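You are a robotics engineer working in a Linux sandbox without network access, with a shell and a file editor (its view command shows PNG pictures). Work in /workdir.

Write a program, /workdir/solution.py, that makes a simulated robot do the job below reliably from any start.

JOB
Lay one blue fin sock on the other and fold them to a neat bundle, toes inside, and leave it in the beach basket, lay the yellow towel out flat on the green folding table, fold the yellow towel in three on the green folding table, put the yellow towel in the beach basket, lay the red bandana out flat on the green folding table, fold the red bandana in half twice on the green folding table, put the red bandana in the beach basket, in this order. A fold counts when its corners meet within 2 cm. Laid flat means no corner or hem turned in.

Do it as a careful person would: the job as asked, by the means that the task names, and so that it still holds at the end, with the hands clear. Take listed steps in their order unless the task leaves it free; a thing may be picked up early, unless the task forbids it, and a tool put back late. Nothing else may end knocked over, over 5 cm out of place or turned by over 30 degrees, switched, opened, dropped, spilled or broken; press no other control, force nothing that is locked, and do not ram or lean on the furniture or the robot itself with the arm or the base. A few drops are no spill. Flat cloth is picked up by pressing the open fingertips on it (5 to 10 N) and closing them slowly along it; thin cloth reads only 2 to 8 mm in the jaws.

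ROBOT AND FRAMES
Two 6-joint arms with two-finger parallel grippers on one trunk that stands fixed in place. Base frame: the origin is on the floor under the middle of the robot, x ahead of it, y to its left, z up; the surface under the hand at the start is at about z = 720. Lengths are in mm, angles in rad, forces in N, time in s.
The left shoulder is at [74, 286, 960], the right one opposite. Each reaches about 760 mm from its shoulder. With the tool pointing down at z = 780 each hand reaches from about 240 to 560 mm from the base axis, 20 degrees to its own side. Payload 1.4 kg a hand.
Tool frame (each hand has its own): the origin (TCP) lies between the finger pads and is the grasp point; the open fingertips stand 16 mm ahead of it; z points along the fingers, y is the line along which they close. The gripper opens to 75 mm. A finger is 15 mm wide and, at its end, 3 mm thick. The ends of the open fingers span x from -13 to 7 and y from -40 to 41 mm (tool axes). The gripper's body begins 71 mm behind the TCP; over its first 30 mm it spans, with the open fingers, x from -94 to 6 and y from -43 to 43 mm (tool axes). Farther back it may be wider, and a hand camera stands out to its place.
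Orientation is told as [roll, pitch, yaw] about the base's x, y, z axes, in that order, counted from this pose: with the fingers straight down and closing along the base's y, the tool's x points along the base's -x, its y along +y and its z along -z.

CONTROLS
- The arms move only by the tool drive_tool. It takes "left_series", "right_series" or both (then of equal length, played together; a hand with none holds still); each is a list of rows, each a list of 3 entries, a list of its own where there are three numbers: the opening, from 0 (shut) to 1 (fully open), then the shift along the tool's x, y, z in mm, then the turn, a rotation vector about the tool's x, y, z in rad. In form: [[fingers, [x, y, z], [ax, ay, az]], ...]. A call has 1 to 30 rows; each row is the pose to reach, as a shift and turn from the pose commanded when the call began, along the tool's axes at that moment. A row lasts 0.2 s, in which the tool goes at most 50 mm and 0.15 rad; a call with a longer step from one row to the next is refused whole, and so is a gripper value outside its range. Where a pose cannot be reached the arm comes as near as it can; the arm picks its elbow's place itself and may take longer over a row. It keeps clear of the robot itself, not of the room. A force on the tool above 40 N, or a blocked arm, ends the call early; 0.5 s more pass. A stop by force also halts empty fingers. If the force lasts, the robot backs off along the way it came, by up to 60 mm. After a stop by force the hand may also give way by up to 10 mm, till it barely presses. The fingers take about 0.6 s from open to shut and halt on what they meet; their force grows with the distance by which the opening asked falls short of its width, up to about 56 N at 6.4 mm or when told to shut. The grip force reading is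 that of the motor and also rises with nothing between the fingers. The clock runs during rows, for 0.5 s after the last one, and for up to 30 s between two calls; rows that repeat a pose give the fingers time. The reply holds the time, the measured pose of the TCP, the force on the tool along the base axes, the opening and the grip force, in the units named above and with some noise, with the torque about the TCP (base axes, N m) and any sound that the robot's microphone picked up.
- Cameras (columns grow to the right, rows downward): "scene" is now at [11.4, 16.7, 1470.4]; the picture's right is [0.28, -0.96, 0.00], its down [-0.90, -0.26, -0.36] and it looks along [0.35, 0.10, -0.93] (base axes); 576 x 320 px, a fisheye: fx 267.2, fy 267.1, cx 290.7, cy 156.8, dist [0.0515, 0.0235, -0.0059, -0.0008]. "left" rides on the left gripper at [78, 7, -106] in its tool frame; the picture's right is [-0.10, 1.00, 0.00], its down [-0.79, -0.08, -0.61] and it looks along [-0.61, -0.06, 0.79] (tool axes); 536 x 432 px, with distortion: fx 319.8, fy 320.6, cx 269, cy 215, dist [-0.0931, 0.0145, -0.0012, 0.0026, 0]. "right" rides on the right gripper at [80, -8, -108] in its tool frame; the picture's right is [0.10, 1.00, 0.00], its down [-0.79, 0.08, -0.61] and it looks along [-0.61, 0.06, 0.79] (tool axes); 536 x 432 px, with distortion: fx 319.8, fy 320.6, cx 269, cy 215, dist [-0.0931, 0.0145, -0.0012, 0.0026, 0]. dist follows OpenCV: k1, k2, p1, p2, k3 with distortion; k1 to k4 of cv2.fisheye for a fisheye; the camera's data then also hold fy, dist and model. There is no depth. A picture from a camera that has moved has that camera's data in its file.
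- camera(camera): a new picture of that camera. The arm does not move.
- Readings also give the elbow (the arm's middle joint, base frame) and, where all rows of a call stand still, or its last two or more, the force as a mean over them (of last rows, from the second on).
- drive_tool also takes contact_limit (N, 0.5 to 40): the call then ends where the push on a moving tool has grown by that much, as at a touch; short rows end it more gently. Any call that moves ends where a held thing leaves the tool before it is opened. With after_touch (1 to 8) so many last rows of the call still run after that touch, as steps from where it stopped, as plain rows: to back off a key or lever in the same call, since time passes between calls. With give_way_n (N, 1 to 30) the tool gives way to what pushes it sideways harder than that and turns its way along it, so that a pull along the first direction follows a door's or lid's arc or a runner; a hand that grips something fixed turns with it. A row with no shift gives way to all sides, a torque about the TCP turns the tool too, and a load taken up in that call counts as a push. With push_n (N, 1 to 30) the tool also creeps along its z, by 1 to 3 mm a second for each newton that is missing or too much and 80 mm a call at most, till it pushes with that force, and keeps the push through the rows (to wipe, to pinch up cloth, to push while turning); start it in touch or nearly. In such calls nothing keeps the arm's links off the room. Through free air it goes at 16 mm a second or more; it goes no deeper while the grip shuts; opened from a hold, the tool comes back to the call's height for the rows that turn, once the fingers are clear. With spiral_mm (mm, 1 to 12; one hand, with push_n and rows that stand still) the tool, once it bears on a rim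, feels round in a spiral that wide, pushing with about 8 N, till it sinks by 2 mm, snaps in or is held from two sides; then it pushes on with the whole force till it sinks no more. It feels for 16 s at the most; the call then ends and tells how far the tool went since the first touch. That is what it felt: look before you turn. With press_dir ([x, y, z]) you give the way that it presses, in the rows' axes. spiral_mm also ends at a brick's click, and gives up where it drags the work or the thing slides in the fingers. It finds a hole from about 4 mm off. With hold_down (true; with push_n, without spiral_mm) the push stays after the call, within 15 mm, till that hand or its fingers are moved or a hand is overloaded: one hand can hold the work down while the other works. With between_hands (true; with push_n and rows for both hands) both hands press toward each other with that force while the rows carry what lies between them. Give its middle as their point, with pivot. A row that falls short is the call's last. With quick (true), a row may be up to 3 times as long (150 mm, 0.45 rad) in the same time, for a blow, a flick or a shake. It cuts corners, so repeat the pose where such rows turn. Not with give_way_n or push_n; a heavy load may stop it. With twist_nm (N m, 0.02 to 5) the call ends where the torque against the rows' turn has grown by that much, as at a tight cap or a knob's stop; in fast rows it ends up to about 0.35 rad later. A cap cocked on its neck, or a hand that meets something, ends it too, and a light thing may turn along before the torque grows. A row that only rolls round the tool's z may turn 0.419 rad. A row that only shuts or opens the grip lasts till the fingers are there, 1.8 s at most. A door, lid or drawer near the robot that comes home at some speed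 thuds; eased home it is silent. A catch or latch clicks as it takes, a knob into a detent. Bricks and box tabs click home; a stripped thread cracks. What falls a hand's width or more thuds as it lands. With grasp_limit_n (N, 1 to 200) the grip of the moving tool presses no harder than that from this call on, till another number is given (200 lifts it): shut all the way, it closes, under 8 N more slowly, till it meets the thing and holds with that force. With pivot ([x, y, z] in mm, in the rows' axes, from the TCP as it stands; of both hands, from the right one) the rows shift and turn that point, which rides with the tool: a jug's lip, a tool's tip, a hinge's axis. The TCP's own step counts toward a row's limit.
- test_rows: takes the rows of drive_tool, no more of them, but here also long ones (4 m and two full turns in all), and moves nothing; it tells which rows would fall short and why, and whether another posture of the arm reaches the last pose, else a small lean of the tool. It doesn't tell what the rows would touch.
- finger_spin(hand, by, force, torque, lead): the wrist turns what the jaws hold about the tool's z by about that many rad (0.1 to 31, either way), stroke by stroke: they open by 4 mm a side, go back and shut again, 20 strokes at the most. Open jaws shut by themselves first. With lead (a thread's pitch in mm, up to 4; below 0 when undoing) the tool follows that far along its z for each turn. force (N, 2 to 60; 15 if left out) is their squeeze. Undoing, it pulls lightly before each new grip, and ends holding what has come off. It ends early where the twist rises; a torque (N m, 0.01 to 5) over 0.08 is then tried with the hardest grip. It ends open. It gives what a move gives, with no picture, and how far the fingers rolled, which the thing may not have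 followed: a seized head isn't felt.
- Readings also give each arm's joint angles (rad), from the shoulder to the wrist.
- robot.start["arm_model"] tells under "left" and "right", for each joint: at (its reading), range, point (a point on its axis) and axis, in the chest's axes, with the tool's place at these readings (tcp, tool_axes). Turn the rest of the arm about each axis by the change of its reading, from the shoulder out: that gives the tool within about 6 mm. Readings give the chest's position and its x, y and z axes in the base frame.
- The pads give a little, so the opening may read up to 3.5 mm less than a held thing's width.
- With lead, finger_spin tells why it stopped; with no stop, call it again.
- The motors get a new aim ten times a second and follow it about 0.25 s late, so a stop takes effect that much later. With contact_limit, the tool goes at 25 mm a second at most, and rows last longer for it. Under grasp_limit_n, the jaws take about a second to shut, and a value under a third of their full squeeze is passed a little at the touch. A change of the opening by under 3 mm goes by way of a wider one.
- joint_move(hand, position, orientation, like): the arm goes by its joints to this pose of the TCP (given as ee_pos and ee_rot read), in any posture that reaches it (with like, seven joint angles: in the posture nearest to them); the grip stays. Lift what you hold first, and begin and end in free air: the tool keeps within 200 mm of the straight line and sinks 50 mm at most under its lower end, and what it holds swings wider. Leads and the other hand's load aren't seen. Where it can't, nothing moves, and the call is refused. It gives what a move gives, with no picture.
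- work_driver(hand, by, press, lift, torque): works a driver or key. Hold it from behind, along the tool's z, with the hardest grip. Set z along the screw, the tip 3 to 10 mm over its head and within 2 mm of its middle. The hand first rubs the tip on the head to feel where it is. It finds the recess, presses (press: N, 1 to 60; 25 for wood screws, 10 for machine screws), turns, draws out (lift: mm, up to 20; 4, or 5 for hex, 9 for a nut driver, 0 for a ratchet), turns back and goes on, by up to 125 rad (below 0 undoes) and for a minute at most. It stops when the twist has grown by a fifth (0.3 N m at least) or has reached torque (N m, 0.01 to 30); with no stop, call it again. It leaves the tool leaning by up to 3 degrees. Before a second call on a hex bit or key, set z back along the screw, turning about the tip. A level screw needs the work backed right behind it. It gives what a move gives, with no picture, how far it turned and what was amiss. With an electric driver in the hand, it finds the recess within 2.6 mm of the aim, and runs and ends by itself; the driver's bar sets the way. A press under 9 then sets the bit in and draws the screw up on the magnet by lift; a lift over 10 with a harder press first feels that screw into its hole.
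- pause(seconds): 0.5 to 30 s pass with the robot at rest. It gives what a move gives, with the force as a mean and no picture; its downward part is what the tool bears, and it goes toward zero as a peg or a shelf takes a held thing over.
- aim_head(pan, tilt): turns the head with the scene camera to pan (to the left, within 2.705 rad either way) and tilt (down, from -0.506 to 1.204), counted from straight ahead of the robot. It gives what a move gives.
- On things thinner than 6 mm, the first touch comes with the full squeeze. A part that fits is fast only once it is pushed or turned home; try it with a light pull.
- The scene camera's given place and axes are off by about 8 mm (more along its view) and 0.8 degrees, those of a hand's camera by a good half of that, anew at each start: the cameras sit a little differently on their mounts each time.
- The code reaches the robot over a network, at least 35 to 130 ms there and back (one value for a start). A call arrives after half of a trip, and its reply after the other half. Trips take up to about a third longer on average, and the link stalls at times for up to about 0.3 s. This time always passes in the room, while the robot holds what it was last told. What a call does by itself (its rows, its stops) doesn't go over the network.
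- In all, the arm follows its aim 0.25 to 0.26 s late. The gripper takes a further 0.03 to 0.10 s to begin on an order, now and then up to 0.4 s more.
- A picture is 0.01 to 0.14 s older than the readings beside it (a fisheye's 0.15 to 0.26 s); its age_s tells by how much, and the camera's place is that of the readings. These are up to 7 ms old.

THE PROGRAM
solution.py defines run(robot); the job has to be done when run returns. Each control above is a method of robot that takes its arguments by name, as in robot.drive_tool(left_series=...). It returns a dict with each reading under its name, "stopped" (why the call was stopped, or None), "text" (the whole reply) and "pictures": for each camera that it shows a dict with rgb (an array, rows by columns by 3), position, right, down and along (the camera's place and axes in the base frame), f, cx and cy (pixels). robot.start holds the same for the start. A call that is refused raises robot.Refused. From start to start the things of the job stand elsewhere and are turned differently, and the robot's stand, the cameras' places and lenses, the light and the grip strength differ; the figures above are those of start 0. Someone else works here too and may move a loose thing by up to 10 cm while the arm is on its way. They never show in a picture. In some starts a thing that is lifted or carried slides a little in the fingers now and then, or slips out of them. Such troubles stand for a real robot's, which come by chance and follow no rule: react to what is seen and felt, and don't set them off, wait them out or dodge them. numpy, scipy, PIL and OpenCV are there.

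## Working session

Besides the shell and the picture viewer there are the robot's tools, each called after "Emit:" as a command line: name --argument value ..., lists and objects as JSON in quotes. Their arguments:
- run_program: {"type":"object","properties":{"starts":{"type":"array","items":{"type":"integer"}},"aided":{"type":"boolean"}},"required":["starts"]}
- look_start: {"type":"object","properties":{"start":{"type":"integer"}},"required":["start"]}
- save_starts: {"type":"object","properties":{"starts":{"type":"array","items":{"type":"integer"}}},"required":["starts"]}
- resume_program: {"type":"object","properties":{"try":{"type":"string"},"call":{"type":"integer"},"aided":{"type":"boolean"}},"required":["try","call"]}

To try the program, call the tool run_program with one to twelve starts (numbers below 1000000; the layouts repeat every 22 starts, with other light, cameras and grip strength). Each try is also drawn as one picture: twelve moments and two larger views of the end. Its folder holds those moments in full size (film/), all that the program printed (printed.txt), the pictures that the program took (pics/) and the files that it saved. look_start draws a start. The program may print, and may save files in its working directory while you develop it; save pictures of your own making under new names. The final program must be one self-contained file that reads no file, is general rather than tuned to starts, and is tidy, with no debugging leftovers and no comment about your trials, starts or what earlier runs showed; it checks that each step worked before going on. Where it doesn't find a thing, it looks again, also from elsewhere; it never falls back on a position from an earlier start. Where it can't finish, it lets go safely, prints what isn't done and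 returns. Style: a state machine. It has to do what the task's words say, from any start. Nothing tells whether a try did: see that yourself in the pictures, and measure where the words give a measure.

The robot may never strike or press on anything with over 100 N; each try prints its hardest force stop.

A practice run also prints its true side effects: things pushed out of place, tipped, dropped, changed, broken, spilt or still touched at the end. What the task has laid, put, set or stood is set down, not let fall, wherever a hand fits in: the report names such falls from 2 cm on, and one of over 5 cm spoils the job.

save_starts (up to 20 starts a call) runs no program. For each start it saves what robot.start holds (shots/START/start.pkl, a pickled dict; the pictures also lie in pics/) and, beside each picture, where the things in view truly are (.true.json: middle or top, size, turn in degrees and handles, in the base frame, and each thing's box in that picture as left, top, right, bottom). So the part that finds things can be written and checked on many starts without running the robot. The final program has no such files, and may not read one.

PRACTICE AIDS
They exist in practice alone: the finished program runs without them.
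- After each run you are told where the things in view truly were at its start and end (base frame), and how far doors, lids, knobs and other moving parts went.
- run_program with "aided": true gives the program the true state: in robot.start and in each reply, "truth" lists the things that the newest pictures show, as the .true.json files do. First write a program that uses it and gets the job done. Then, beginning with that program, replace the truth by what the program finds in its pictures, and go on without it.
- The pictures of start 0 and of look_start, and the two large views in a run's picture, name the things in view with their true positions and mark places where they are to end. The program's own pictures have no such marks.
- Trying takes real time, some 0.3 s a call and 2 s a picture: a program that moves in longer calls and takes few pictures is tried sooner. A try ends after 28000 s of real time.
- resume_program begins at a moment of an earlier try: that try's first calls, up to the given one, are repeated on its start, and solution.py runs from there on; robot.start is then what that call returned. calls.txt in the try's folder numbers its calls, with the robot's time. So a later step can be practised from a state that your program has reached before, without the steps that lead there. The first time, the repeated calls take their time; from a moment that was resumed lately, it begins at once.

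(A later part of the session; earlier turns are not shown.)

```bash
cd /workdir && cat src/e_plan.py src/c_rig.py
```

```text
# ---------------------------------------------------------------- planning grips

PINCH_TILT = 0.62
ARMS_APART = 14.0
HOVER = 60.0


def seen_outlines(patches):
    return np.vstack([np.zeros((0, 2))] + [patch.outline[patch.real] for patch in patches])


class Spot:
    """A place to pinch: one finger comes down so deep inside the cloth's outline, the other a gap further out."""

    YAWS = 24

    def __init__(self, point, inward, depth, slack=0.55, pointed=False, gap=None):
        self.point, self.inward, self.depth = np.array(point, float), unit(inward), depth
        self.slack, self.pointed = slack, pointed
        self.gap = gap or depth + 12.0

    def shifted(self, by):
        spot = copy.copy(self)
        spot.point = self.point + by
        return spot

    def carried(self, pivot, goal, turn):
        """This spot once the cloth's point at the pivot has come to the goal, and the cloth has turned."""
        spot = copy.copy(self)
        spot.point, spot.inward = goal + turned(self.point - pivot, turn), turned(self.inward, turn)
        return spot

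    def sighted(self, patches):
        """Where this spot lies on outlines seen anew; None if it is not there."""
        seen = [corner.point for patch in patches for corner in patch.corners()
                if self.pointed and corner.inward @ self.inward > 0.7 and dist(corner.point, self.point) < 30]
        seen = seen or [point for patch in patches for point in patch.outline[patch.real] if dist(point, self.point) < 35]
        return min(seen, key=lambda point: dist(point, self.point), default=None)

    def closing(self, pose):
        """The way from the outer to the inner finger of a hand in this pose."""
        across = perp(direction(pose[YAW]))
        return across * np.sign(across @ self.inward)

    def pose(self, like, deeper=0.0, dip=0.0):
        """The pinch's pose for a hand that is turned like this one, rolled by dip onto its outer finger."""
        gap, closing = min(JAW, self.gap + deeper), self.closing(like)
        pose = altered(like, self.point + (self.depth + deeper) * self.inward - gap / 2 * closing, gap=gap)
        pose[ROLL] += dip * (closing @ perp(direction(pose[YAW])))
        return pose

    def options(self, hand, tilts=(0.0,)):
        """The poses with which this hand can pinch here, each with its awkwardness, handiest first."""
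        if dist(self.point, ARM_BASE[hand]) > 670:
            return []
        bearing, found = outward(hand, self.point), []
        for angle in np.linspace(0, 2 * math.pi, self.YAWS, endpoint=False):
            off = abs(wrap(angle, math.pi))
            twist = wrap(heading(perp(self.inward)) + angle - bearing)
            if off > self.slack or abs(twist) > MAX_TWIST:
                continue
            upright = self.pose([0, 0, TABLE_Z, bearing + twist, 0, 0, 0])
            for tilt in tilts:
                pose = stance(hand, upright[:2], 0, upright[YAW], tilt, upright[GAP], PINCH_TILT)
                if pose is not None and within_reach(hand, altered(pose, height=HOVER), 6.0):
                    found.append((1.0 * off**2 + 0.1 * abs(twist) + 0.5 * abs(pose[TILT]), pose))
        return sorted(found, key=lambda option: option[0])


class HemCorner(Spot):
    """The place where two straight sides of a flat cloth meet, whatever the shape of its very tip."""

    YAWS = 36

    def __init__(self, point, sides, depth, gap=None):
        super().__init__(point, sides[0] + sides[1], depth, slack=0.55, gap=gap)
        self.sides = sides

    def sighted(self, patches):
        ring = seen_outlines(patches) - self.point
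        shifts = []
        for along, inward in (self.sides, self.sides[::-1]):
            beside = ring[(abs(ring @ along - 60) < 40) & (abs(ring @ inward) < np.minimum(30, ring @ along - 5))]
            if len(beside) >= 6:
                shifts.append(np.median(beside @ inward) * inward)
        return self.point + sum(shifts) if shifts else None


class Flank(Spot):
    """A place on a flat cloth's side, to be pinched with both fingers on the cloth, closing along that side."""

    INSET = 22.0

    def __init__(self, point, along, across):
        super().__init__(point, along, 0.0, gap=50.0)
        self.across = across

    def pose(self, like, deeper=0.0, dip=0.0):
        return altered(like, self.point + self.INSET * self.across, gap=self.gap + deeper)

    def sighted(self, patches):
        ring = seen_outlines(patches) - self.point
        beside = ring[(abs(ring @ self.inward) < 50) & (abs(ring @ self.across) < 30)]
        return self.point + np.median(beside @ self.across) * self.across if len(beside) >= 6 else None


class Bulk(Spot):
    """The middle of a heap or bundle, to be gripped with both fingers on it."""

    def __init__(self, point, across, slack):
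        super().__init__(point, across, JAW / 2, slack, gap=JAW)

    def pose(self, like, deeper=0.0, dip=0.0):
        return altered(like, self.point, gap=JAW)

    def sighted(self, patches):
        return self.point if any(dist(patch.cells(), self.point).min() < 10 for patch in patches) else None


class Grip:
    """How a hand is to pinch a spot, and by how much it is to turn before it lets go again."""

    def __init__(self, hand, spot, pose, cost, turn=0.0):
        self.hand, self.spot, self.pose, self.cost, self.turn = hand, spot, pose, cost, turn
        self.balls = np.array([pose_balls(hand, altered(pose, height=height)) for height in (0, HOVER)])


def one_hand_grip(spot, hands=HANDS):
    """The handiest way to pinch a spot; None if it is out of reach."""
    grips = [Grip(hand, spot, pose, cost + dist(pose[:2], ARM_BASE[hand]) / 1000)
             for hand in hands for cost, pose in spot.options(hand)]
    return min(grips, key=lambda grip: grip.cost, default=None)


def two_hand_grips(first, second, finish):
    """The ways to pinch two spots at once, handiest first, each as {hand: Grip}.

    finish(left spot, right spot) tells where each hand is to let go and by how much it turns till then.
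    """
    ranked = []
    for spots in ((first, second), (second, first)):
        sides = []
        for hand, spot, (end, turn) in zip(HANDS, spots, finish(*spots)):
            sides.append([Grip(hand, spot, pose, cost + 0.1 * abs(turn) + max(0.0, dist(end, ARM_BASE[hand]) - 520) / 200
                               + max(0.0, abs(pose[YAW] + turn - outward(hand, end)) - MAX_TWIST), turn)
                          for cost, pose in spot.options(hand, (0.0, 0.4, -0.3))])
        if sides:
            ranked += itertools.product(*sides)
    for left, right in sorted(ranked, key=lambda pair: pair[0].cost + pair[1].cost):
        if balls_gap(left.balls, right.balls).min() > ARMS_APART:
            yield {"left": left, "right": right}


def carrying_options(hand, wishes):
    """The poses in which a hand can meet its wish (xy, height, yaw, lean), with their awkwardness."""
    xy, height, yaw, lean = wishes[hand]
    inward, onward = unit(wishes[OTHER[hand]][0] - xy), direction(outward(hand, xy))
    leans = (lean, lean + 0.35 * inward, lean + 0.45 * onward, lean + 0.9 * onward, lean + 0.5 * (inward + onward))
    poses = [poise(hand, xy, height, yaw + twist, trial) for twist in (0.0, -0.4, 0.4, -0.9, 0.9) for trial in leans]
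    return [pose for pose in poses if pose is not None]


def passable(before, after):
    """Whether the arms keep clear of each other from one pair of poses to the next."""
    return all(arms_gap({hand: before[hand] + share * (after[hand] - before[hand]) for hand in HANDS}) > ARMS_APART - 5
               for share in (1.0, 0.5, 0.25, 0.75))


def clear_path(steps, start):
    """The paths {hand: poses} on which both hands follow a list of wishes {hand: (xy, height, yaw, lean)}."""
    pairs = [start] + [{hand: poise(hand, *wishes[hand]) for hand in HANDS} for wishes in steps]
    if any(pose is None for pair in pairs for pose in pair.values()):
        raise Setback("a part of the way is out of reach")
    if not all(map(passable, pairs, pairs[1:])):
        pairs = dodging_path(steps, start)
    return {hand: [pair[hand] for pair in pairs[1:]] for hand in HANDS}


def dodging_path(steps, start, beam=6):
    """Pairs of poses that meet the wishes' places, the hands turning and leaning out of each other's way."""
    def strain(pose, yaw, lean):
        return (pose[YAW] - yaw)**2 + dist(lean_of(pose), lean)**2

    trails = [(0.0, [start])]
    for wishes in steps:
        options = [carrying_options(hand, wishes) for hand in HANDS]
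        left, right = (np.array([pose_balls(hand, pose) for pose in poses]) for hand, poses in zip(HANDS, options))
        gaps = balls_gap(left[:, None], right[None])
        costs = np.array([cost + np.add.outer(*([strain(pose, *wishes[hand][2:])
                                                 + strain(pose, trail[-1][hand][YAW], lean_of(trail[-1][hand]))
                                                 for pose in poses] for hand, poses in zip(HANDS, options)))
                          for cost, trail in trails]) + np.clip(40 - gaps, 0, None) / 40
        longer = {}
        for t, i, j in zip(*np.unravel_index(np.argsort(costs, axis=None), costs.shape)):
            pair = {"left": options[0][i], "right": options[1][j]}
            if len(longer) < beam and gaps[i, j] > ARMS_APART and (i, j) not in longer and passable(trails[t][1][-1], pair):
                longer[i, j] = costs[t, i, j], trails[t][1] + [pair]
        if not longer:
            raise Setback("the two hands cannot go this way together")
        trails = list(longer.values())
    return trails[0][1]


def swing_path(hand, start, goal, clearance, lead):
    """Poses from start to goal: up, round the arm's base and down; lead tells how far the swing runs ahead of the reach."""
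    high, over = (altered(pose, rise=max(0.0, TABLE_Z + clearance - pose[Z])) for pose in (start, goal))
    first, last = (np.array([dist(pose[:2], ARM_BASE[hand]), outward(hand, pose), pose[Z],
                             wrap(pose[YAW] - outward(hand, pose)), *pose[TILT:]]) for pose in (high, over))
    midway = (first + last) / 2 + lead * (last - first) * [-0.5, 0.5, 0, 0, -0.5, -0.5, 0]
    marks = np.vstack([np.linspace(first, midway, 7), np.linspace(midway, last, 7)[1:]])
    poses = [np.array([*(ARM_BASE[hand] + radius * direction(bearing)), z, bearing + twist, *rest])
             for radius, bearing, z, twist, *rest in marks]
    eased = [poise(hand, pose[:2], pose[Z] - TABLE_Z, pose[YAW], lean_of(pose), 6.0) for pose in poses]
    return [start] + [pose if ease is None else altered(ease, gap=pose[GAP]) for pose, ease in zip(poses, eased)] + [goal]


def plan_travel(starts, goals, clearance):
    """The moves, each as {hand: poses}, that take the hands to their goals together or in turn."""
    moving = [hand for hand in HANDS if abs(goals[hand] - starts[hand]).max() > 1e-3]
    best = (math.inf, [])
    for height in (clearance, 80.0):
        options = [[swing_path(hand, starts[hand], goals[hand], height, lead) for lead in (0, 1, -1)]
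                   if hand in moving else [[starts[hand]]] for hand in HANDS]
        options = [[(path, np.array([pose_balls(hand, pose) for pose in path])) for path in paths]
                   for hand, paths in zip(HANDS, options)]
        for order in ([HANDS], [["left"], ["right"]], [["right"], ["left"]]):
            for (left_path, left), (right_path, right) in itertools.product(*options):
                if len(order) == 1:
                    gaps = balls_gap(left, right)
                else:
                    left_first = order[0] == ["left"]
                    gaps = np.r_[balls_gap(left, right[left_first - 1]), balls_gap(left[-left_first], right)]
                risk = (np.clip(ARMS_APART + 15 - gaps, 0, None)**2).sum() + 300 * (height < clearance)
                if risk < best[0]:
                    paths = {"left": left_path[1:], "right": right_path[1:]}
                    best = risk, [{hand: paths[hand] for hand in group if hand in moving} for group in order]
        if best[0] < 300:
            break
    return [paths for paths in best[1] if paths]
# ---------------------------------------------------------------- the robot

ROW_TIME = 0.2
HEAD_TILT = 1.1
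EMPTY = 0.35


class Slid(Setback):
    """A move was stopped because some cloth left the fingers, though they still hold some."""


def true_frame(hand, joints, errors):
    """The TCP and tool axes of an arm with these errors: six joint offsets (mrad), a base shift (mm)."""
    chain, axes = arm_frames(hand, joints + errors[:6] / 1000)
    return chain[4] + errors[6:], axes


class Arm:
    """What is known of one arm: its command, its readings and its calibration."""

    def __init__(self, hand, reply):
        self.hand = hand
        self.errors = np.zeros(9)
        self.anchored = False
        self.read(reply)
        self.resync()

    def read(self, reply):
        q = np.array(reply[self.hand + "_joint angles"], float)[[0, 1, 3, 4, 5, 6]]
        q[4] = math.pi / 2 - q[4]
        self.joints = q * np.where([1, 0, 0, 0, 1, 1], -SIDE[self.hand], 1.0)
        self.width = float(reply[self.hand + "_width"])
        self.force = np.array(reply[self.hand + "_force"], float)

    def frame(self):
        """The true TCP and tool axes, as far as they are known."""
        return true_frame(self.hand, self.joints, self.errors)

    def tip(self):
        tcp, axes = self.frame()
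        return tcp + axes @ TCP_TO_TIP

    def holds(self):
        return self.pose[GAP] < 1 and self.width > EMPTY

    def resync(self, gap=None):
        """Takes the measured pose for the commanded one."""
        chain, axes = arm_frames(self.hand, self.joints)
        self.sent = chain[4], axes
        self.pose = np.array([*self.tip(), *tool_angles(self.frame()[1]), self.width if gap is None else gap])
        self.pose[YAW] = self.joints[0] + wrap(self.pose[YAW] - self.joints[0])

    def joints_for(self, pose):
        return solve_arm(self.hand, pose - np.r_[self.errors[6:], np.zeros(4)])[0] - self.errors[:6] / 1000

    def command_for(self, pose):
        """The TCP and tool axes to command so that the hand truly takes this pose."""
        chain, axes = arm_frames(self.hand, self.joints_for(pose))
        return chain[4], axes

    def leaned_into_reach(self, pose):
        """The pose, turned and tilted as little as is needed to keep the arm off its limits."""
        pose, twist = altered(pose), self.joints_for(pose)[5]
        pose[YAW] += twist - np.clip(twist, -2.0, 2.0)
        for change in sorted(np.arange(-0.6, 1.2, 0.02), key=abs):
            trial = leaned(self.hand, pose, change)
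            q = self.joints_for(trial)
            if q[2] > ELBOW_CRANK + 0.3 and abs(q[3]) < 1.5 and plate_gap(self.hand, q) > 8:
                return trial
        raise Setback(f"the {self.hand} arm cannot reach {np.round(pose[:3])}")

    def row_for(self, pose):
        (origin, start), (tcp, axes) = self.sent, self.command_for(pose)
        return [float(np.clip(pose[GAP], 0.0, JAW) / JAW), (start.T @ (tcp - origin)).tolist(),
                Rotation.from_matrix(start.T @ axes).as_rotvec().tolist()]


def hand_view(view, hand, joints, errors, mount):
    """A hand camera's view, put where an arm with these errors really holds it."""
    (read, read_axes), (true, true_axes) = arm_frames(hand, joints), true_frame(hand, joints, errors)
    view = view.remounted(mount)
    turn = true_axes @ read_axes.T
    view.origin, view.axes = true + turn @ (view.origin - read[4]), turn @ view.axes
    return view


class Rig:
    """Moves the arms by poses of the base frame and takes calibrated pictures."""

    def __init__(self, robot):
        self.robot = robot
        self.arms = {hand: Arm(hand, robot.start) for hand in HANDS}
        self.mounts = {name: np.zeros(6) for name in ("scene",) + HANDS}
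        self.table_colours = {name: np.array([90.0, 132.0, 112.0]) for name in self.mounts}
        self.pan = None

    def pose(self, hand):
        return self.arms[hand].pose.copy()

    def read(self, reply):
        for arm in self.arms.values():
            arm.read(reply)
        return reply

    def wait(self, seconds):
        self.read(self.robot.pause(seconds=seconds))

    def move(self, paths, speed=210.0, turn_rate=0.6, quick=False):
        """Takes the hands through their lists of poses together, starting and stopping gently."""
        if any(path is None or any(pose is None for pose in path) for path in paths.values()):
            raise Setback("a part of the way is out of reach")
        paths = {hand: np.atleast_2d(np.array(path, float)) for hand, path in paths.items()}
        legs = max(len(path) for path in paths.values())
        paths = {hand: np.vstack([self.pose(hand), path] + [path[-1]] * (legs - len(path)))
                 for hand, path in paths.items()}
        steps = np.array([np.diff(path, axis=0) for path in paths.values()])
        spans = np.maximum.reduce([np.linalg.norm(steps[..., :3], axis=-1) / speed,
                                   np.linalg.norm(steps[..., YAW:GAP], axis=-1) / turn_rate,
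                                   abs(steps[..., GAP]) / min(speed, 110.0)]).max(0)
        clock = np.r_[0, np.cumsum(np.maximum(spans, 1e-3))]
        count = math.ceil(clock[-1] / ROW_TIME)
        limit = 3.0 if quick else 1.0
        while True:
            pace = np.r_[0.5, np.ones(count - 1), 0.5] if count > 1 else np.ones(1)
            times = clock[-1] * np.cumsum(pace) / pace.sum()
            poses = {hand: [self.arms[hand].leaned_into_reach(np.array([np.interp(t, clock, c) for c in path.T]))
                            for t in times] for hand, path in paths.items()}
            excess = max(max(self.step_sizes(hand, poses[hand])) for hand in poses) / limit
            if excess < 1:
                break
            if count > 150:
                raise Setback("the way is not smooth enough to follow")
            count = math.ceil(count * min(excess, 1.5))
        for part in np.array_split(np.arange(len(times)), math.ceil(len(times) / 30)):
            try:
                self.play({hand: [poses[hand][i] for i in part] for hand in poses}, quick)
            except Slid:
                lags = sum(dist(np.array(poses[hand])[part, :3], self.pose(hand)[:3]) for hand in poses)
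                rest = {hand: poses[hand][part[lags.argmin()]:] for hand in poses}
                return self.move(rest, speed, turn_rate, quick)

    def sweep(self, paths):
        """Takes the hands swiftly through their poses, one to a row wherever a row goes so far."""
        steps = np.max([self.step_sizes(hand, path) for hand, path in paths.items()], axis=0)
        marks = np.concatenate([i + np.linspace(0, 1, math.ceil(step / 2.95) + 1)[1:] for i, step in enumerate(steps)])
        note("sweep", steps, level=2)  # dbg
        self.play({hand: list(np.transpose([np.interp(marks, range(len(path) + 1), column)
                                            for column in np.vstack([self.pose(hand), path]).T]))
                   for hand, path in paths.items()}, quick=True)

    def step_sizes(self, hand, poses):
        """The steps to and between these poses, as shares of what one row may take."""
        arm = self.arms[hand]
        frames = [arm.sent] + [arm.command_for(pose) for pose in poses]
        return [max(dist(a[0], b[0]) / 49.0, np.linalg.norm(cv2.Rodrigues(a[1].T @ b[1])[0]) / 0.14)
                for a, b in zip(frames, frames[1:])]

    def play(self, poses, quick=False):
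        rows = {hand + "_series": [self.arms[hand].row_for(pose) for pose in poses[hand]] for hand in poses}
        try:
            reply = self.read(self.robot.drive_tool(**rows, **({"quick": True} if quick else {})))
        except self.robot.Refused as refusal:
            raise Setback(f"a move was refused: {refusal}") from None
        trouble = reply["stopped"] or ("out of reach" if "out of reach" in reply["text"] else None)
        for hand, path in poses.items():
            arm = self.arms[hand]
            arm.pose, arm.sent = path[-1], arm.command_for(path[-1])
            if trouble:
                arm.resync(path[-1][GAP])
                arm.anchored = False
            note("   ", hand[0], np.round(path[-1], 2), "off", np.round(arm.tip() - path[-1][:3]), "F", arm.force, "w", arm.width, level=2)  # dbg
        if trouble and "left the tool" in trouble and all(self.arms[hand].holds() for hand in poses):
            raise Slid("the cloth slid in the fingers")
        if trouble:
            raise Setback(f"a move fell short: {trouble}")

    def anchor(self, hand):
        """Commands the present pose outright, since rows only ever count from the last command."""
        arm = self.arms[hand]
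        if not arm.anchored:
            tcp, axes = arm.sent
            angles = Rotation.from_matrix(axes @ FINGERS_DOWN).as_euler("xyz")
            try:
                self.read(self.robot.joint_move(hand=hand, position=tcp.tolist(), orientation=angles.tolist()))
                arm.anchored = True
            except self.robot.Refused:
                arm.resync(arm.pose[GAP])
            note("anchor", hand, arm.anchored, arm.tip() - arm.pose[:3])  # dbg

    def snapshot(self, camera):
        """A picture with the camera's place as the robot tells it."""
        view = View(self.robot.camera(camera=camera)["pictures"][camera])
        self.table_colours[camera] = view.balance(self.table_colours[camera])
        return view

    def look_from_head(self, pan=0.0):
        if pan != self.pan:
            self.read(self.robot.aim_head(pan=pan, tilt=HEAD_TILT))
            self.pan = pan
        self.wait(0.5)
        view = self.snapshot("scene").remounted(self.mounts["scene"])
        layer = np.zeros(view.hidden.shape, np.uint8)
        for hand, arm in self.arms.items():
            balls = arm_balls(hand, arm.joints + arm.errors[:6] / 1000) + np.r_[arm.errors[6:], 0]
            balls[:2, 3] += arm.width / 2
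            for ball, (u, v) in zip(balls, view.pixels(balls[:, :3])):
                radius = 1.15 * view.focal[0] * min(ball[3], 46) / dist(ball[:3], view.origin)
                cv2.circle(layer, (int(u), int(v)), int(radius), 1, -1)
        front = np.linspace([PLATE_FRONT + 4, -412, 895], [PLATE_FRONT + 4, 412, 895], 12)
        plate = view.pixels(np.vstack([front, front[::-1] - [200, 0, 0]]))
        cv2.fillPoly(layer, [plate[plate[:, 0] > -1e3].astype(np.int32)], 1)
        view.hidden = layer > 0
        return view

    def look_from_hand(self, hand):
        arm = self.arms[hand]
        view = hand_view(self.snapshot(hand), hand, arm.joints, arm.errors, self.mounts[hand])
        view.hidden = gripper_mask(view, *arm.frame(), arm.width)
        return view


def gripper_mask(view, tcp, axes, width):
    """The pixels of a hand camera's picture that show its own gripper."""
    layer = np.zeros(view.hidden.shape, np.uint8)
    finger = np.array([[9, -2, 18], [9, 6, 18], [-14, -2, 16], [-14, 12, 8], [-75, -2, -70],
                       [-75, 42, -70], [-12, 42, -70], [-12, -2, -70]], float)
    solids = [(finger + [0, width / 2, 0]) * [1, side, 1] for side in (-1, 1)]
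    solids.append(np.array(list(itertools.product((-96, 6), (-56, 56), (-62, -75))), float))
    for solid in solids:
        corners = view.pixels(tcp + solid @ axes.T)
        cv2.fillConvexPoly(layer, cv2.convexHull(corners[corners[:, 0] > -1e3].astype(np.int32)), 1)
    plain = np.any([coloured(view.image, name) for name in ("green", "blue", "yellow", "red")], axis=0)
    plain = grown(shrunk(plain | (view.image.min(-1) > 0.95), 2), 2)
    return grown((grown(layer, 14) & ~plain) | shrunk(layer, 35), 2)
```

```bash
cd /workdir && ls; ls dev; ls -d tries/05[6-9]* tries/06* 2>/dev/null | head -40; cat dev/lg; cat dev/ed.py; cat dev/dbg.py 2>/dev/null | head -150
```

```text
dev
pics
runs
shots
solution.py
src
start0
tmp
__pycache__
build.py
cache
cam.py
common.py
core.py
crop.py
debug.py
ed.py
exp1.py
exp10.py
exp11.py
exp12.py
exp13.py
exp14.py
exp15.py
exp16.py
exp17.py
exp18.py
exp19.py
exp2.py
exp20.py
exp21.py
exp22.py
exp23.py
exp24.py
exp25.py
exp3.py
exp4.py
exp5.py
exp6.py
exp7.py
exp8.py
exp9.py
fake.py
last
lays.py
lg
off.py
plan.txt
probe1.py
probe2.py
prog.py
queue.txt
rows.py
seq.py
sheet.py
show.py
socks.py
tips.py
#!/bin/sh
sed -E 's/array\(//g; s/np\.float64\(//g; s/\.([], ])/\1/g; s/ +/ /g; s/\[ /[/g; s/[(),'"'"']//g' "$@" | cut -c1-${W:-260}
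def sub(f,*pairs):
    s=open(f).read()
    for a,b in zip(pairs[::2],pairs[1::2]):
        assert s.count(a)>=1,(f,a); s=s.replace(a,b)
    open(f,'w').write(s)

def cut(f,a,b,new):
    s=open(f).read(); i=s.index(a); j=s.index(b,i) if b else len(s); open(f,'w').write(s[:i]+new+s[j:])
```

```bash
cd /workdir && ls runs | tail -22; cat dev/debug.py; cat dev/build.py; cat dev/last; cat dev/seq.py; cat dev/exp24.py
```

```text
055_start7
056_start0
056_start3
056_start4
056_start5
057_start0
057_start1
057_start10
057_start11
057_start14
057_start2
057_start20
057_start3
057_start4
057_start6
057_start7
057_start8
058_start12
059_start12
060_start12
061_start12
062_start4
"""development aids: log file, annotated pictures, robot proxy"""
import os, time, pickle, numpy as np, cv2
np.set_printoptions(suppress=True, precision=2, linewidth=220)
S = dict(n=0, t=0.0, truth={}, k=0, live=False, t0=time.time(), log=[], quiet=False)
def note(*a, level=1):
    line = '[%d %.0fs] ' % (S['n'], S['t']) + ' '.join(('%.2f' % x) if isinstance(x, (float, np.floating)) else str(x).replace('\n', '') for x in a)
    if not S['live']:
        if level < 2 and not S['quiet']: print(line)
        return
    open('full.txt', 'a').write(line + '\n')
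    if level < 2: open('log.txt', 'a').write(line + '\n')
COL = [(255, 0, 255), (255, 255, 0), (0, 140, 255), (255, 255, 255), (0, 0, 0), (0, 255, 0)]
def draw(chart, lines=(), points=(), size=None, text=''):
    im = (chart.image * 130).clip(0, 255).astype('u1')[..., ::-1].copy()
    im[~chart.seen] = im[~chart.seen] // 2 + np.array([50, 0, 50], 'u1')
    k = chart.step if size is None else size / max(im.shape[:2])
    im = cv2.resize(im, None, fx=k, fy=k, interpolation=cv2.INTER_LINEAR)
    P = lambda p: np.round((chart.cells(np.asarray(p, float)[..., :2]) + 0.5) * k - 0.5).astype(np.int32)
    for i, l in enumerate(lines):
        if l is not None and len(l): cv2.polylines(im, [P(l)], True, COL[i % 6], 1)
    for i, p in enumerate(points):
        if p is not None and len(p):
            for q in np.atleast_2d(p): cv2.circle(im, tuple(int(v) for v in P(q)), 3, COL[i % 6], -1)
    im = np.ascontiguousarray(im.transpose(1, 0, 2)[::-1, ::-1])
    cv2.putText(im, text, (3, 16), 0, 0.55, (255, 255, 255), 1, cv2.LINE_AA)
    return im
def own(name):
    t = truth(name)
    return np.array(t[0]['own_corners']) if t else np.zeros((0, 3))
def nearest(name, p):
    c = own(name)
    if not len(c): return None
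    d = np.linalg.norm(c - p, axis=1); return '#%d:%.0f' % (d.argmin(), d.min())
def lowest(name, rig):
    c = own(name)
    return round(max(a.tip()[2] for a in rig.arms.values()) - c[:, 2].min()) if len(c) else None
def show(name, chart, lines=(), points=(), colour=None):
    points = list(points) + [None] * (2 - len(points)) + [own(colour)]
    if not S['live']:
        S['last'] = draw(chart, lines, points, text=name); return
    os.makedirs('dbg', exist_ok=True); S['k'] += 1
    cv2.imwrite('dbg/%03d_%04d_%s.jpg' % (S['k'], S['n'], name.replace(' ', '_')), draw(chart, lines, points, text='%d %s' % (S['n'], name)))
def truth(name):
    return S['truth'].get(name)
class Proxy:
    def __init__(self, robot, n=0):
        self.r = robot; self.start = robot.start; self.Refused = robot.Refused; S['live'] = True; S['n'] = n; self.last = robot.start
        self.eat(robot.start)
    def eat(self, r):
        if 'time' in r: S['t'] = r['time']; self.last = r
        T = {}
        for t in r.get('truth', []) or []:
            if 'own_corners' in t: T.setdefault(t['name'].split()[0], []).append(t)
        S['truth'].update(T)
    def __getattr__(self, name):
        def f(**kw):
            if time.time() - S['t0'] > V.get('real', 1e9) or os.path.exists('/workdir/dev/STOP'): raise TimeoutError('out of real time')
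            r = getattr(self.r, name)(**kw); S['n'] += 1; self.eat(r)
            if r.get('stopped'): note('STOPPED', r['stopped'])
            if name == 'camera':
                os.makedirs('meta', exist_ok=True)
                c = kw['camera']
                pickle.dump(dict(camera=c, picture=r['pictures'][c], truth=r.get('truth'),
                                 reply={k: v for k, v in self.last.items() if k not in ('pictures', 'text', 'truth')}), open('meta/%04d.pkl' % S['n'], 'wb'))
            else:
                extra = [l for l in r['text'].split('\n') if not l.startswith(('left_', 'right_', 'chest', 'head', 'time', 'stop', 'left joints allow', 'right joints allow'))]
                if extra: note('TEXT', extra)
            return r
        return f
V={}
PICS=[]
def shots(rig,hs=('left','right')):
    if V.get('shots'):
        for h in hs: PICS.append(rig.snapshot(h).rgb[20:330,60:480])
def true_state(colour, points=None):
    t = truth(colour)
    if not t: return ''
    C = np.array(t[0]['own_corners']); s = 'T open %.2f top %d sides %s z %s' % (t[0]['lies_open'], t[0]['top_z'] - 720, np.linalg.norm((C - np.roll(C, 1, 0))[:, :2], axis=1).round(), (C[:, 2] - 720).round())
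    if points is not None and t[0]['lies_open'] > 0.9: s += ' in %s' % np.linalg.norm(np.array(points)[:, None] - C[:, :2], axis=-1).min(1).round()
    return s
def true_local(colour, origin, way):
    t = truth(colour)
    if not t: return ''
    C = np.vstack([k['own_corners'] for k in t]); A = np.array([way, [-way[1], way[0]]])
    return 'T %s top %d' % (np.column_stack([(C[:, :2] - origin) @ A.T, C[:, 2] - 720]).round().astype(int).tolist(), max(k['top_z'] for k in t) - 720)
"""build.py [exp file] -> solution.py with debugging (and dev/prog.py);  build.py final -> clean solution.py"""
import sys, glob, re
src = '\n\n'.join(open(f).read().rstrip('\n') + '\n' for f in sorted(glob.glob('/workdir/src/*.py')))
open('/workdir/dev/prog.py', 'w').write(src)
if len(sys.argv) > 1:
    if sys.argv[1] == 'final':
        out = ''.join(l for l in src.splitlines(True) if not l.rstrip().endswith('# dbg'))
    else:
        out = "import os\nos.environ['OMP_NUM_THREADS']=os.environ['OPENBLAS_NUM_THREADS']='1'\nimport sys; sys.path.insert(0,'/workdir/dev')\n" + src + '\n\n' + open('/workdir/dev/common.py').read() + open(sys.argv[1]).read()
    compile(out, 'solution.py', 'exec'); open('/workdir/solution.py', 'w').write(out)
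#!/bin/sh
cd /workdir; date +%T; R=$(ls -d runs/* | tail -1); echo $R; W=${W:-200} dev/lg $R/log.txt | grep -vE "anchor|basket |real" | sed -E 's/ [0-9]+s\]/]/'; cp $(ls $R/row*.png | tail -1) tmp/a.png
"""seq.py width cols run starts... : the looks at the sheets, labelled with the action before"""
import sys,cv2,numpy as np,glob,re,os
w=int(sys.argv[1]); n=int(sys.argv[2]); out=[]
for s in sys.argv[4:]:
    s,_,rng=s.partition(':'); lo,hi=(map(int,rng.split('-')) if rng else (0,99999))
    R=f'/workdir/runs/{sys.argv[3]}_start{s}'; ev=[(int(m[1]),m[2]) for l in open(R+'/log.txt') if (m:=re.match(r'\[(\d+) \d+s\] (pair|single|slide|fold|SETBACK|brush|tug|smooth|shift|stow|lay )',l))]; last=0
    for f in sorted(glob.glob(R+'/dbg/*.jpg')):
        if not re.search('('+os.environ.get('K','towel|bandana')+')'+r'\w*\.jpg',f): continue
        k=int(f.split('/')[-1].split('_')[1]); a='+'.join(e[:4] for i,e in ev if last<=i<k); last=k
        if not lo<=k<=hi or (not a and out): continue
        im=cv2.imread(f); H,W=im.shape[:2]; im=im[max(0,H-660):H-30,max(0,W//2-440):W//2+340]
        im=cv2.resize(im,(w,int(w*0.8)),interpolation=cv2.INTER_AREA); cv2.putText(im,f'{s} {k} {a}',(3,12),0,0.42,(255,255,255),1,cv2.LINE_AA); out.append(im)
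while len(out)%n: out.append(out[0]*0)
cv2.imwrite('/workdir/tmp/a.png',np.vstack([np.hstack(out[i:i+n]) for i in range(0,len(out),n)]))
def zerr(sp):
    s=top(sp,'Z'); q=Quad(s.patch,sp.way); C=corners('yellow'); o=[]
    for back,front in (q.points[:2],q.points[:1:-1]):
        side=C[np.argsort(abs((C[:,:2]-back)@perp(q.way)))[:2]]; side=side[np.argsort(side[:,:2]@q.way)]
        c,hem=(side[:,:2]-back)@q.way; apex=(489-hem+c)/2; lat=(side[0,:2]-back)@perp(q.way)
        o.append(np.round([hem,c,apex,hem-min(c+163,2*apex-c-163),c-abs(hem-163),lat,side[0,2]-720]))
    note('ZERR hem c apex e1 e2 lat z',o)
def experiment(robot):
    V.update(tol=(30,40)); V.update(popq())
    b=setup(robot); sp=job_states(b)[7].act.__self__; rig=b.rig; sp.way=sp.look().quad().way
    if work_through(b,[State('lay',sp.lay_out,4),State('fold',lambda:sp.fold(0),6,'lay')]): return
    zerr(sp)
    work_through(b,[State('stow',sp.stow,3),State('check',sp.check_stowed,1)]); shots(rig,[b.basket_hand]); flush()
```

```bash
cd /workdir && cat dev/common.py; for x in "1 259" "1 404" "11 425"; do set -- $x; echo "== $x"; grep -E "^\[($(($2-6))|$(($2-5))|$(($2-4))|$(($2-3))|$(($2-2))|$(($2-1))|$2) " runs/057_start$1/full.txt | W=210 dev/lg; done
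```

```text
import debug, traceback, pickle
START=int(os.getcwd().split('start')[-1].split('_')[0]) if 'start' in os.getcwd() else -1
def corners(name): return np.array(debug.truth(name)[0]['own_corners'])
def snap(b,name,pan=0.0):
    c=b.overview(pan); show(name,c,[],[np.array(t['own_corners']) for k in('yellow','red','blue') for t in debug.truth(k) or []]); return c
def setup(robot):
    b=Bench(Rig(robot)); f=f'/workdir/dev/cache/{START}.pkl'
    if os.path.exists(f):
        b.rig.mounts,E,b.table,b.basket=pickle.load(open(f,'rb')); b.table=Rect(*b.table); b.basket=Rect(*b.basket)
        for h,a in b.rig.arms.items(): a.errors=E[h]; a.resync()
        b.park()
    else:
        b.survey(); b.calibrate(); b.survey()
        pickle.dump((b.rig.mounts,{h:a.errors for h,a in b.rig.arms.items()},*[(r.centre,r.angle,r.size) for r in (b.table,b.basket)]),open(f,'wb'))
    return b
def toss(b,xy,to=None,h=None,z=0):
    to=b.basket.centre-[70,0] if to is None else to
    h=h or ('right' if b.basket.centre[1]<0 else 'left'); p=stance(h,xy,z,gap=60); b.travel({h:altered(p,height=60)}); b.rig.move({h:altered(p,height=z-6)},speed=120); b.rig.play({h:[altered(p,height=z-6,gap=0)]})
    q=stance(h,to,250); b.rig.move({h:[altered(p,height=250,gap=0),q,stance(h,to,60)]},speed=240); b.rig.move({h:altered(b.rig.pose(h),gap=60)})
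def run(robot):
    robot=debug.Proxy(robot)
    try: experiment(robot)
    except Exception: note(traceback.format_exc()[-600:].replace('\n',' | ').replace('  ','').replace('^','').replace('~',''))
    note('real',debug.time.time()-debug.S['t0'])
def letgo(b):
    rig=b.rig
    hs=[h for h in HANDS if rig.pose(h)[GAP]<1]
    if hs:
        if max(rig.pose(h)[2] for h in hs)>760: rig.move({h:poise(h,[np.clip(rig.pose(h)[0]-0.4*(rig.pose(h)[2]-720),260,520),rig.pose(h)[1]],25,rig.pose(h)[3]) for h in hs})
        b.release(hs)
def quad(s):
    return np.array([min((c.point for c,f in s.corners),key=lambda c:dist(c,p)) for p in Rect.around(s.patch.outline).corners()])
def choice(P,i,j,share,twist=-0.5,bite=33.):
    o={0:1,1:0,2:3,3:2} if {i,j} in({0,3},{1,2}) else {0:3,3:0,1:2,2:1}
    return [Spot(P[k],unit(P[k-1]-P[k])+unit(P[(k+1)%4]-P[k]),bite,0.55,True) for k in(i,j)],[P[k]+share*(P[o[k]]-P[k]) for k in (i,j)],twist
def report(sp,tag):
    fab=sp.fabric; s=sp.look(); C=corners(fab.colour); R=Rect.around(s.patch.outline)
    note(tag,'open',debug.truth(fab.colour)[0]['lies_open'],'flat',s.flat(),[round(f,2) for c,f in s.corners],dist(C,np.roll(C,1,0)).round(),R.size.round(),s.patch.area/R.size.prod(),*([C] if s.flat() or 'FOLD' in tag else []))
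    return s
def photo(b,xy):
    h='left' if xy[1]>0 else 'right'; b.park([OTHER[h]]); b.travel({h:b.viewpoint(h,np.array(xy[:2]),150)}); b.rig.snapshot(h)
def popq():
    import json
    L=open('/workdir/dev/queue.txt').read().split('\n'); open('/workdir/dev/queue.txt','w').write('\n'.join(L[1:])); open('variant.txt','w').write(L[0]); return eval('dict('+L[0]+')')
from debug import PICS
V.update(stretch=0,over=0,H=103,slack=8,bump=0.4,t0=0.5,low=7,sweep=35,bite1=(33,45),bite2=(44,56),steady=1,shots=1)
def top(sp,tag):
    s=sp.look(); t=debug.truth(sp.fabric.colour)[0]; C=np.array(t['own_corners']); note(tag,C,t['lies_open'],t['top_z'],Rect.around(s.patch.outline).size)
    ch=Chart(sp.rig.look_from_head(),s.patch.centre-[200,270],s.patch.centre+[200,270],1.0); PICS.append(debug.draw(ch,[],[None,None,C])[...,::-1]); return s
def flush():
    o=[cv2.resize(p,(315,232),interpolation=cv2.INTER_AREA) for p in PICS]; PICS.clear()
    while len(o)%5: o.append(o[0]*0)
    if o: cv2.imwrite('row%03d.png'%debug.S['n'],np.vstack([np.hstack(o[i:i+5]) for i in range(0,len(o),5)])[...,::-1])
def squeeze(rig,s):
    for a in rig.arms.values(): a.shut=s
== 1 259
[253 390s] l [378.61 103.25 780 0.27 0 -0 55 ] off [1 0 3] F [0.7 -0.2 0.6] w 54.90
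[254 393s] r [386.61 -64.75 780 0.27 0 0 55 ] off [1 2 5] F [-0.7 -0.8 0 ] w 54.40
[255 394s] l [378.61 103.25 735 0.27 0 -0 55 ] off [2 -1 4] F [1.5 -0.9 -0.4] w 54.90
[255 394s] r [386.61 -64.75 735 0.27 0 0 55 ] off [0 2 4] F [-0.5 -0.9 0.9] w 54.40
[256 395s] l [371.16 108.1 713.3 0.27 -0.01 0.02 55 ] off [10 -7 16] F [-0.7 0.3 6.3] w 54.80
[256 395s] r [381.52 -71.11 711.84 0.27 -0.02 -0.01 55 ] off [4 9 18] F [1 0.2 7.4] w 54.40
[257 399s] l [570.7 144.95 701.59 -0.27 0.3 -0.01 55 ] off [-0 -3 -0] F [-4.4 1.5 1.1] w 54.90
[257 399s] r [494.88 -16.83 702.74 -0.27 0.13 0.14 55 ] off [-18 -2 27] F [-4.8 -3.1 9.3] w 54.40
[258 400s] l [585.42 140.45 780 -0.27 0.38 -0.01 55 ] off [4 -2 4] F [4.3 -0.5 1.3] w 54.90
[258 400s] r [506.79 -8.23 780 -0.27 0.16 0.18 55 ] off [-3 1 -4] F [-2 -2 0.2] w 54.40
[259 404s] STOPPED stopped in row 9 left hand: the arm was blocked; the commanded pose is now the measured one
[259 404s] l [290.18 441.13 935 0.55 0 0 50 ] off [-4 -4 -11] F [-0.9 -1.1 -0.9] w 50.50
[259 404s] r [290.18 -441.13 935 -0.55 0 0 50 ] off [4 1 0] F [-0.1 -0.1 -0.1] w 50.20
[259 404s] SETBACK a move fell short: stopped in row 9 left hand: the arm was blocked; the commanded pose is now the measured one
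[259 404s] STATE put the towel in the basket setback
== 1 404
[398 632s] slide [442.06 46.71] [457.36 37.4 ] -0.46 1.00 1.00 [[510 211 594 150] [438 -61 403 -56]]
[399 636s] l [510.06 210.71 780 0.24 0.02 -0.01 55 ] off [-6 -0 -2] F [0.4 0 0.1] w 54.60
[399 636s] r [438.06 -61.29 780 0.24 0 0 55 ] off [-1 -1 3] F [1.2 0.3 0.8] w 54.80
[400 637s] l [510.06 210.71 732 0.24 0 -0 55 ] off [5 -0 8] F [1.1 -0.2 0.7] w 54.60
[400 637s] r [438.06 -61.29 732 0.24 0 0 55 ] off [1 1 5] F [0.9 0.3 0.5] w 54.80
[401 638s] l [498.34 213.03 707.29 0.24 -0.02 0.01 55 ] off [4 -2 15] F [-2.9 0 6.5] w 54.60
[401 638s] r [432.23 -65.46 707.73 0.24 -0.02 -0.01 55 ] off [6 5 16] F [2.1 0.9 7.2] w 54.80
[402 641s] l [579.43 154.62 699.66 -0.24 0.32 -0.01 55 ] off [7 6 24] F [-0.9 1.6 6.6] w 54.60
[402 641s] r [397.37 -61.43 709.22 -0.24 -0.01 -0.02 55 ] off [16 3 14] F [3.1 1.3 6.4] w 54.80
[403 642s] l [594.26 150.44 780 -0.24 0.4 -0.01 55 ] off [-1 4 -4] F [3.1 -1 1.9] w 54.60
[403 642s] r [403.24 -56.14 780 -0.24 0 0 55 ] off [-1 -2 -6] F [0.5 0.1 -0.9] w 54.80
[404 646s] STOPPED stopped in row 8 left hand: the arm was blocked; the commanded pose is now the measured one
[404 646s] l [290.18 441.13 935 0.55 0 0 50 ] off [-5 -4 -13] F [-0.7 -0.8 -1.4] w 50.50
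[404 646s] r [290.18 -441.13 935 -0.55 0 0 50 ] off [1 -3 -1] F [-0.3 0.2 -0.1] w 50.60
[404 646s] SETBACK a move fell short: stopped in row 8 left hand: the arm was blocked; the commanded pose is now the measured one
[404 646s] STATE lay the bandana out flat setback
== 11 425
[420 693s] FLAT [-11 -2 2 -4] [5 9 2 23] 2.92 [0.5 0.6 0.8] T open 0.98 top 19 sides [407 384 376 376] z [2 1 7 19] in [10 20 3 51]
[420 693s] pair 1.53 1.98 [0.99 0.45] [[270  186  -1.67 0  0.1 ] [258  -165  -0.76 0  -0.81]]
[421 696s] l [269.96 185.95 780 -1.67 0 0 70 ] off [2 -1 2] F [0 -0.1 1.1] w 69.50
[421 696s] r [258.45 -165.46 780 -0.76 0 0 70 ] off [4 2 3] F [-0.3 -1.1 0.2] w 70.60
[422 696s] closer left [261 186.8] [1.5 0.6]
[423 696s] closer right [251.25 -173.1 ] [1.84 0.34]
[424 698s] l [271.46 186.54 732 -1.67 0 0.04 42 ] off [0 1 1] F [0.8 -1.5 0.2] w 41.80
[424 698s] r [260.3 -165.12 732 -0.76 0 0.04 45 ] off [1 1 2] F [0.3 -0.8 0 ] w 45.50
[425 700s] STOPPED stopped in row 3 left hand: the force on the tool passed its limit at 40 N the readings are from after the stop; the commanded pose is now the measured one
[425 700s] l [263.91 188.73 715.23 -1.67 0 0.01 42 ] off [6 0 7] F [-0.1 0 1.8] w 41.80
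[425 700s] r [253.16 -172.53 715.19 -0.76 0.01 0.01 45 ] off [4 5 6] F [0.1 -0.3 -0.4] w 45.50
[425 700s] SETBACK a move fell short: stopped in row 3 left hand: the force on the tool passed its limit at 40 N the readings are from after the stop; the commanded pose is now the measured one
[425 700s] STATE lay the bandana out flat setback
```

```bash
cd /workdir && ls runs/057_start1 runs/057_start1/film; sed -n '256,260p' runs/057_start1/calls.txt | cut -c1-400; grep -c "" runs/057_start1/full.txt; grep -hE " [lr] \[" runs/057_start*/full.txt | python3 -c "
import sys,re
for l in sys.stdin:
    m=re.match(r'\[(\d+).*? ([lr]) \[(.*?)\] off \[(.*?)\]',l); p=[float(x) for x in m[3].split()]; o=[float(x) for x in m[4].split()]
    if p[2]+o[2]<712: print(m[1],m[2],p,o)
"
```

```text
runs/057_start1:
calls.txt
dbg
film
film.png
full.txt
log.txt
meta
pics
printed.txt
solution.py
variant.txt

runs/057_start1/film:
00_0s.png
01_57s.png
02_111s.png
03_215s.png
04_302s.png
05_344s.png
06_421s.png
07_497s.png
08_548s.png
09_587s.png
10_633s.png
11_672s.png
256 395.4 s drive_tool
257 398.8 s drive_tool
258 400.5 s drive_tool
259 404.0 s drive_tool
260 404.8 s drive_tool
569
257 l [570.7, 144.95, 701.59, -0.27, 0.3, -0.01, 55.0] [-0.0, -3.0, -0.0]
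```

View /workdir/runs/057_start1/film/07_497s.png

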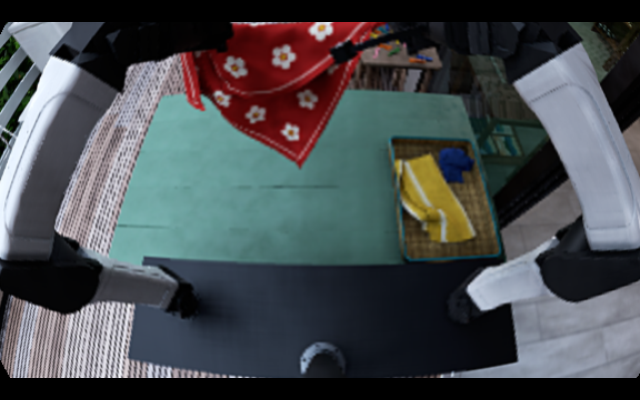

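```bash
cd /workdir; grep -l -E "brush|tug" dev/*.py; sed -n 1,250p src/a_geometry.py | grep -nE "^def |^[A-Z_]+ =|^class " ; sed -n '/^def stance/,$p' src/a_geometry.py
```

```text
dev/exp3.py
dev/exp4.py
dev/seq.py
13:TABLE_Z = 720.0
14:SHOULDER_Z = 960.0
15:JAW = 75.0
16:HANDS = ("left", "right")
17:SIDE = {"left": 1.0, "right": -1.0}
18:OTHER = {"left": "right", "right": "left"}
19:ARM_BASE = {hand: np.array([60.0, 300.0 * SIDE[hand]]) for hand in HANDS}
21:WRIST_TO_TCP = np.array([44.1, 0.0, 166.4])
22:TCP_TO_TIP = np.array([4.0, 0.0, 16.0])
23:FINGERS_DOWN = np.diag([-1.0, 1.0, -1.0])
24:UP = np.array([0.0, 0.0, 1.0])
25:PLATE_FRONT = 152.0
26:MAX_TWIST = 1.85
27:JOINT_STIFFNESS = np.array([68e3, 68e3, 68e3, 16e3, 16e3, 16e3])
37:class Setback(Exception):
43:def unit(v):
48:def dist(a, b):
52:def heading(v):
56:def direction(angle):
60:def perp(v):
65:def turned(v, angle):
69:def wrap(angle, period=2 * math.pi):
73:def off_line(points, start, end):
79:def spin(rotvec):
85:def tool_axes(pose):
90:def tool_angles(axes):
97:def solve_arm(hand, pose):
118:def arm_frames(hand, q):
141:TOOL_BALLS = np.array([[-8, 0, -20, 14], [-25, 0, -50, 28], [-82, 36, -88, 32], [-82, -36, -88, 32], [-20, 38, -80, 29],
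143:PLATE_MARGINS = np.array([8, 8, 8, 8, 8, 8, 8, 18, 0, 0])
146:def arm_balls(hand, q):
154:def plate_gap(hand, q):
161:def within_reach(hand, pose, spare=12.0):
171:def balls_gap(a, b):
177:def pose_balls(hand, pose):
181:def arms_gap(poses):
186:def outward(hand, xy):
191:def stance(hand, xy, height, yaw=None, tilt=0.0, gap=0.0, max_tilt=2.1, min_tilt=-0.4, spare=16.0):
202:def leaned(hand, pose, lean):
209:LEANS = 0.08 * np.array(sorted(range(-6, 28), key=abs))
212:def poise(hand, xy, height, yaw=None, lean=(0.0, 0.0), spare=16.0):
224:def pressing(hand, pose, force):
237:def lean_of(pose):
241:def altered(pose, xy=None, height=None, gap=None, rise=0.0):
def stance(hand, xy, height, yaw=None, tilt=0.0, gap=0.0, max_tilt=2.1, min_tilt=-0.4, spare=16.0):
    """The pose at this height over the table that leans most nearly by tilt; None if there is none."""
    yaw = outward(hand, xy) if yaw is None else yaw
    leans = tilt + 0.1 * np.array(sorted(range(-12, 22), key=abs))
    for lean in leans[(leans <= max(max_tilt, tilt)) & (leans >= min(min_tilt, tilt))]:
        pose = np.array([xy[0], xy[1], TABLE_Z + height, yaw, lean, 0.0, gap])
        if within_reach(hand, pose, spare):
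            return pose
    return None


def leaned(hand, pose, lean):
    """The pose with the fingers leaning further away from the arm's base."""
    pose = np.array(pose, float)
    pose[TILT:GAP] += lean * direction(outward(hand, pose) - pose[YAW])
    return pose


LEANS = 0.08 * np.array(sorted(range(-6, 28), key=abs))


def poise(hand, xy, height, yaw=None, lean=(0.0, 0.0), spare=16.0):
    """A pose for carrying, as near to this yaw and lean (base axes) as the arm allows; None if there is none."""
    bearing = outward(hand, xy)
    twist = 0.0 if yaw is None else np.clip(yaw - bearing, -MAX_TWIST, MAX_TWIST)
    for yaw in bearing + np.linspace(twist, 0.0, 1 + int(abs(twist) / 0.2)):
        pose = np.array([xy[0], xy[1], TABLE_Z + height, yaw, *turned(lean, -yaw), 0.0])
        for more in LEANS:
            if within_reach(hand, leaned(hand, pose, more), spare):
                return leaned(hand, pose, more)
    return None


def pressing(hand, pose, force):
    """The pose to command so that the soft joints press the fingertips straight down where they stand in this one."""
    def tip_frame(q):
        chain, axes = arm_frames(hand, q)
        return chain[4] + axes @ TCP_TO_TIP, axes

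    q = solve_arm(hand, pose)[0]
    levers = np.array([tip_frame(q + 1e-4 * step)[0][2] - tip_frame(q)[0][2] for step in np.eye(6)]) / 1e-4
    tip, axes = tip_frame(q - force * levers / JOINT_STIFFNESS)
    yaw, tilt, roll = tool_angles(axes)
    return np.array([*tip, pose[YAW] + wrap(yaw - pose[YAW]), tilt, roll, pose[GAP]])


def lean_of(pose):
    return turned(pose[TILT:GAP], pose[YAW])


def altered(pose, xy=None, height=None, gap=None, rise=0.0):
    pose = np.array(pose, float)
    if xy is not None:
        pose[:2] = xy
    if height is not None:
        pose[Z] = TABLE_Z + height
    if gap is not None:
        pose[GAP] = gap
    pose[Z] += rise
    return pose
```

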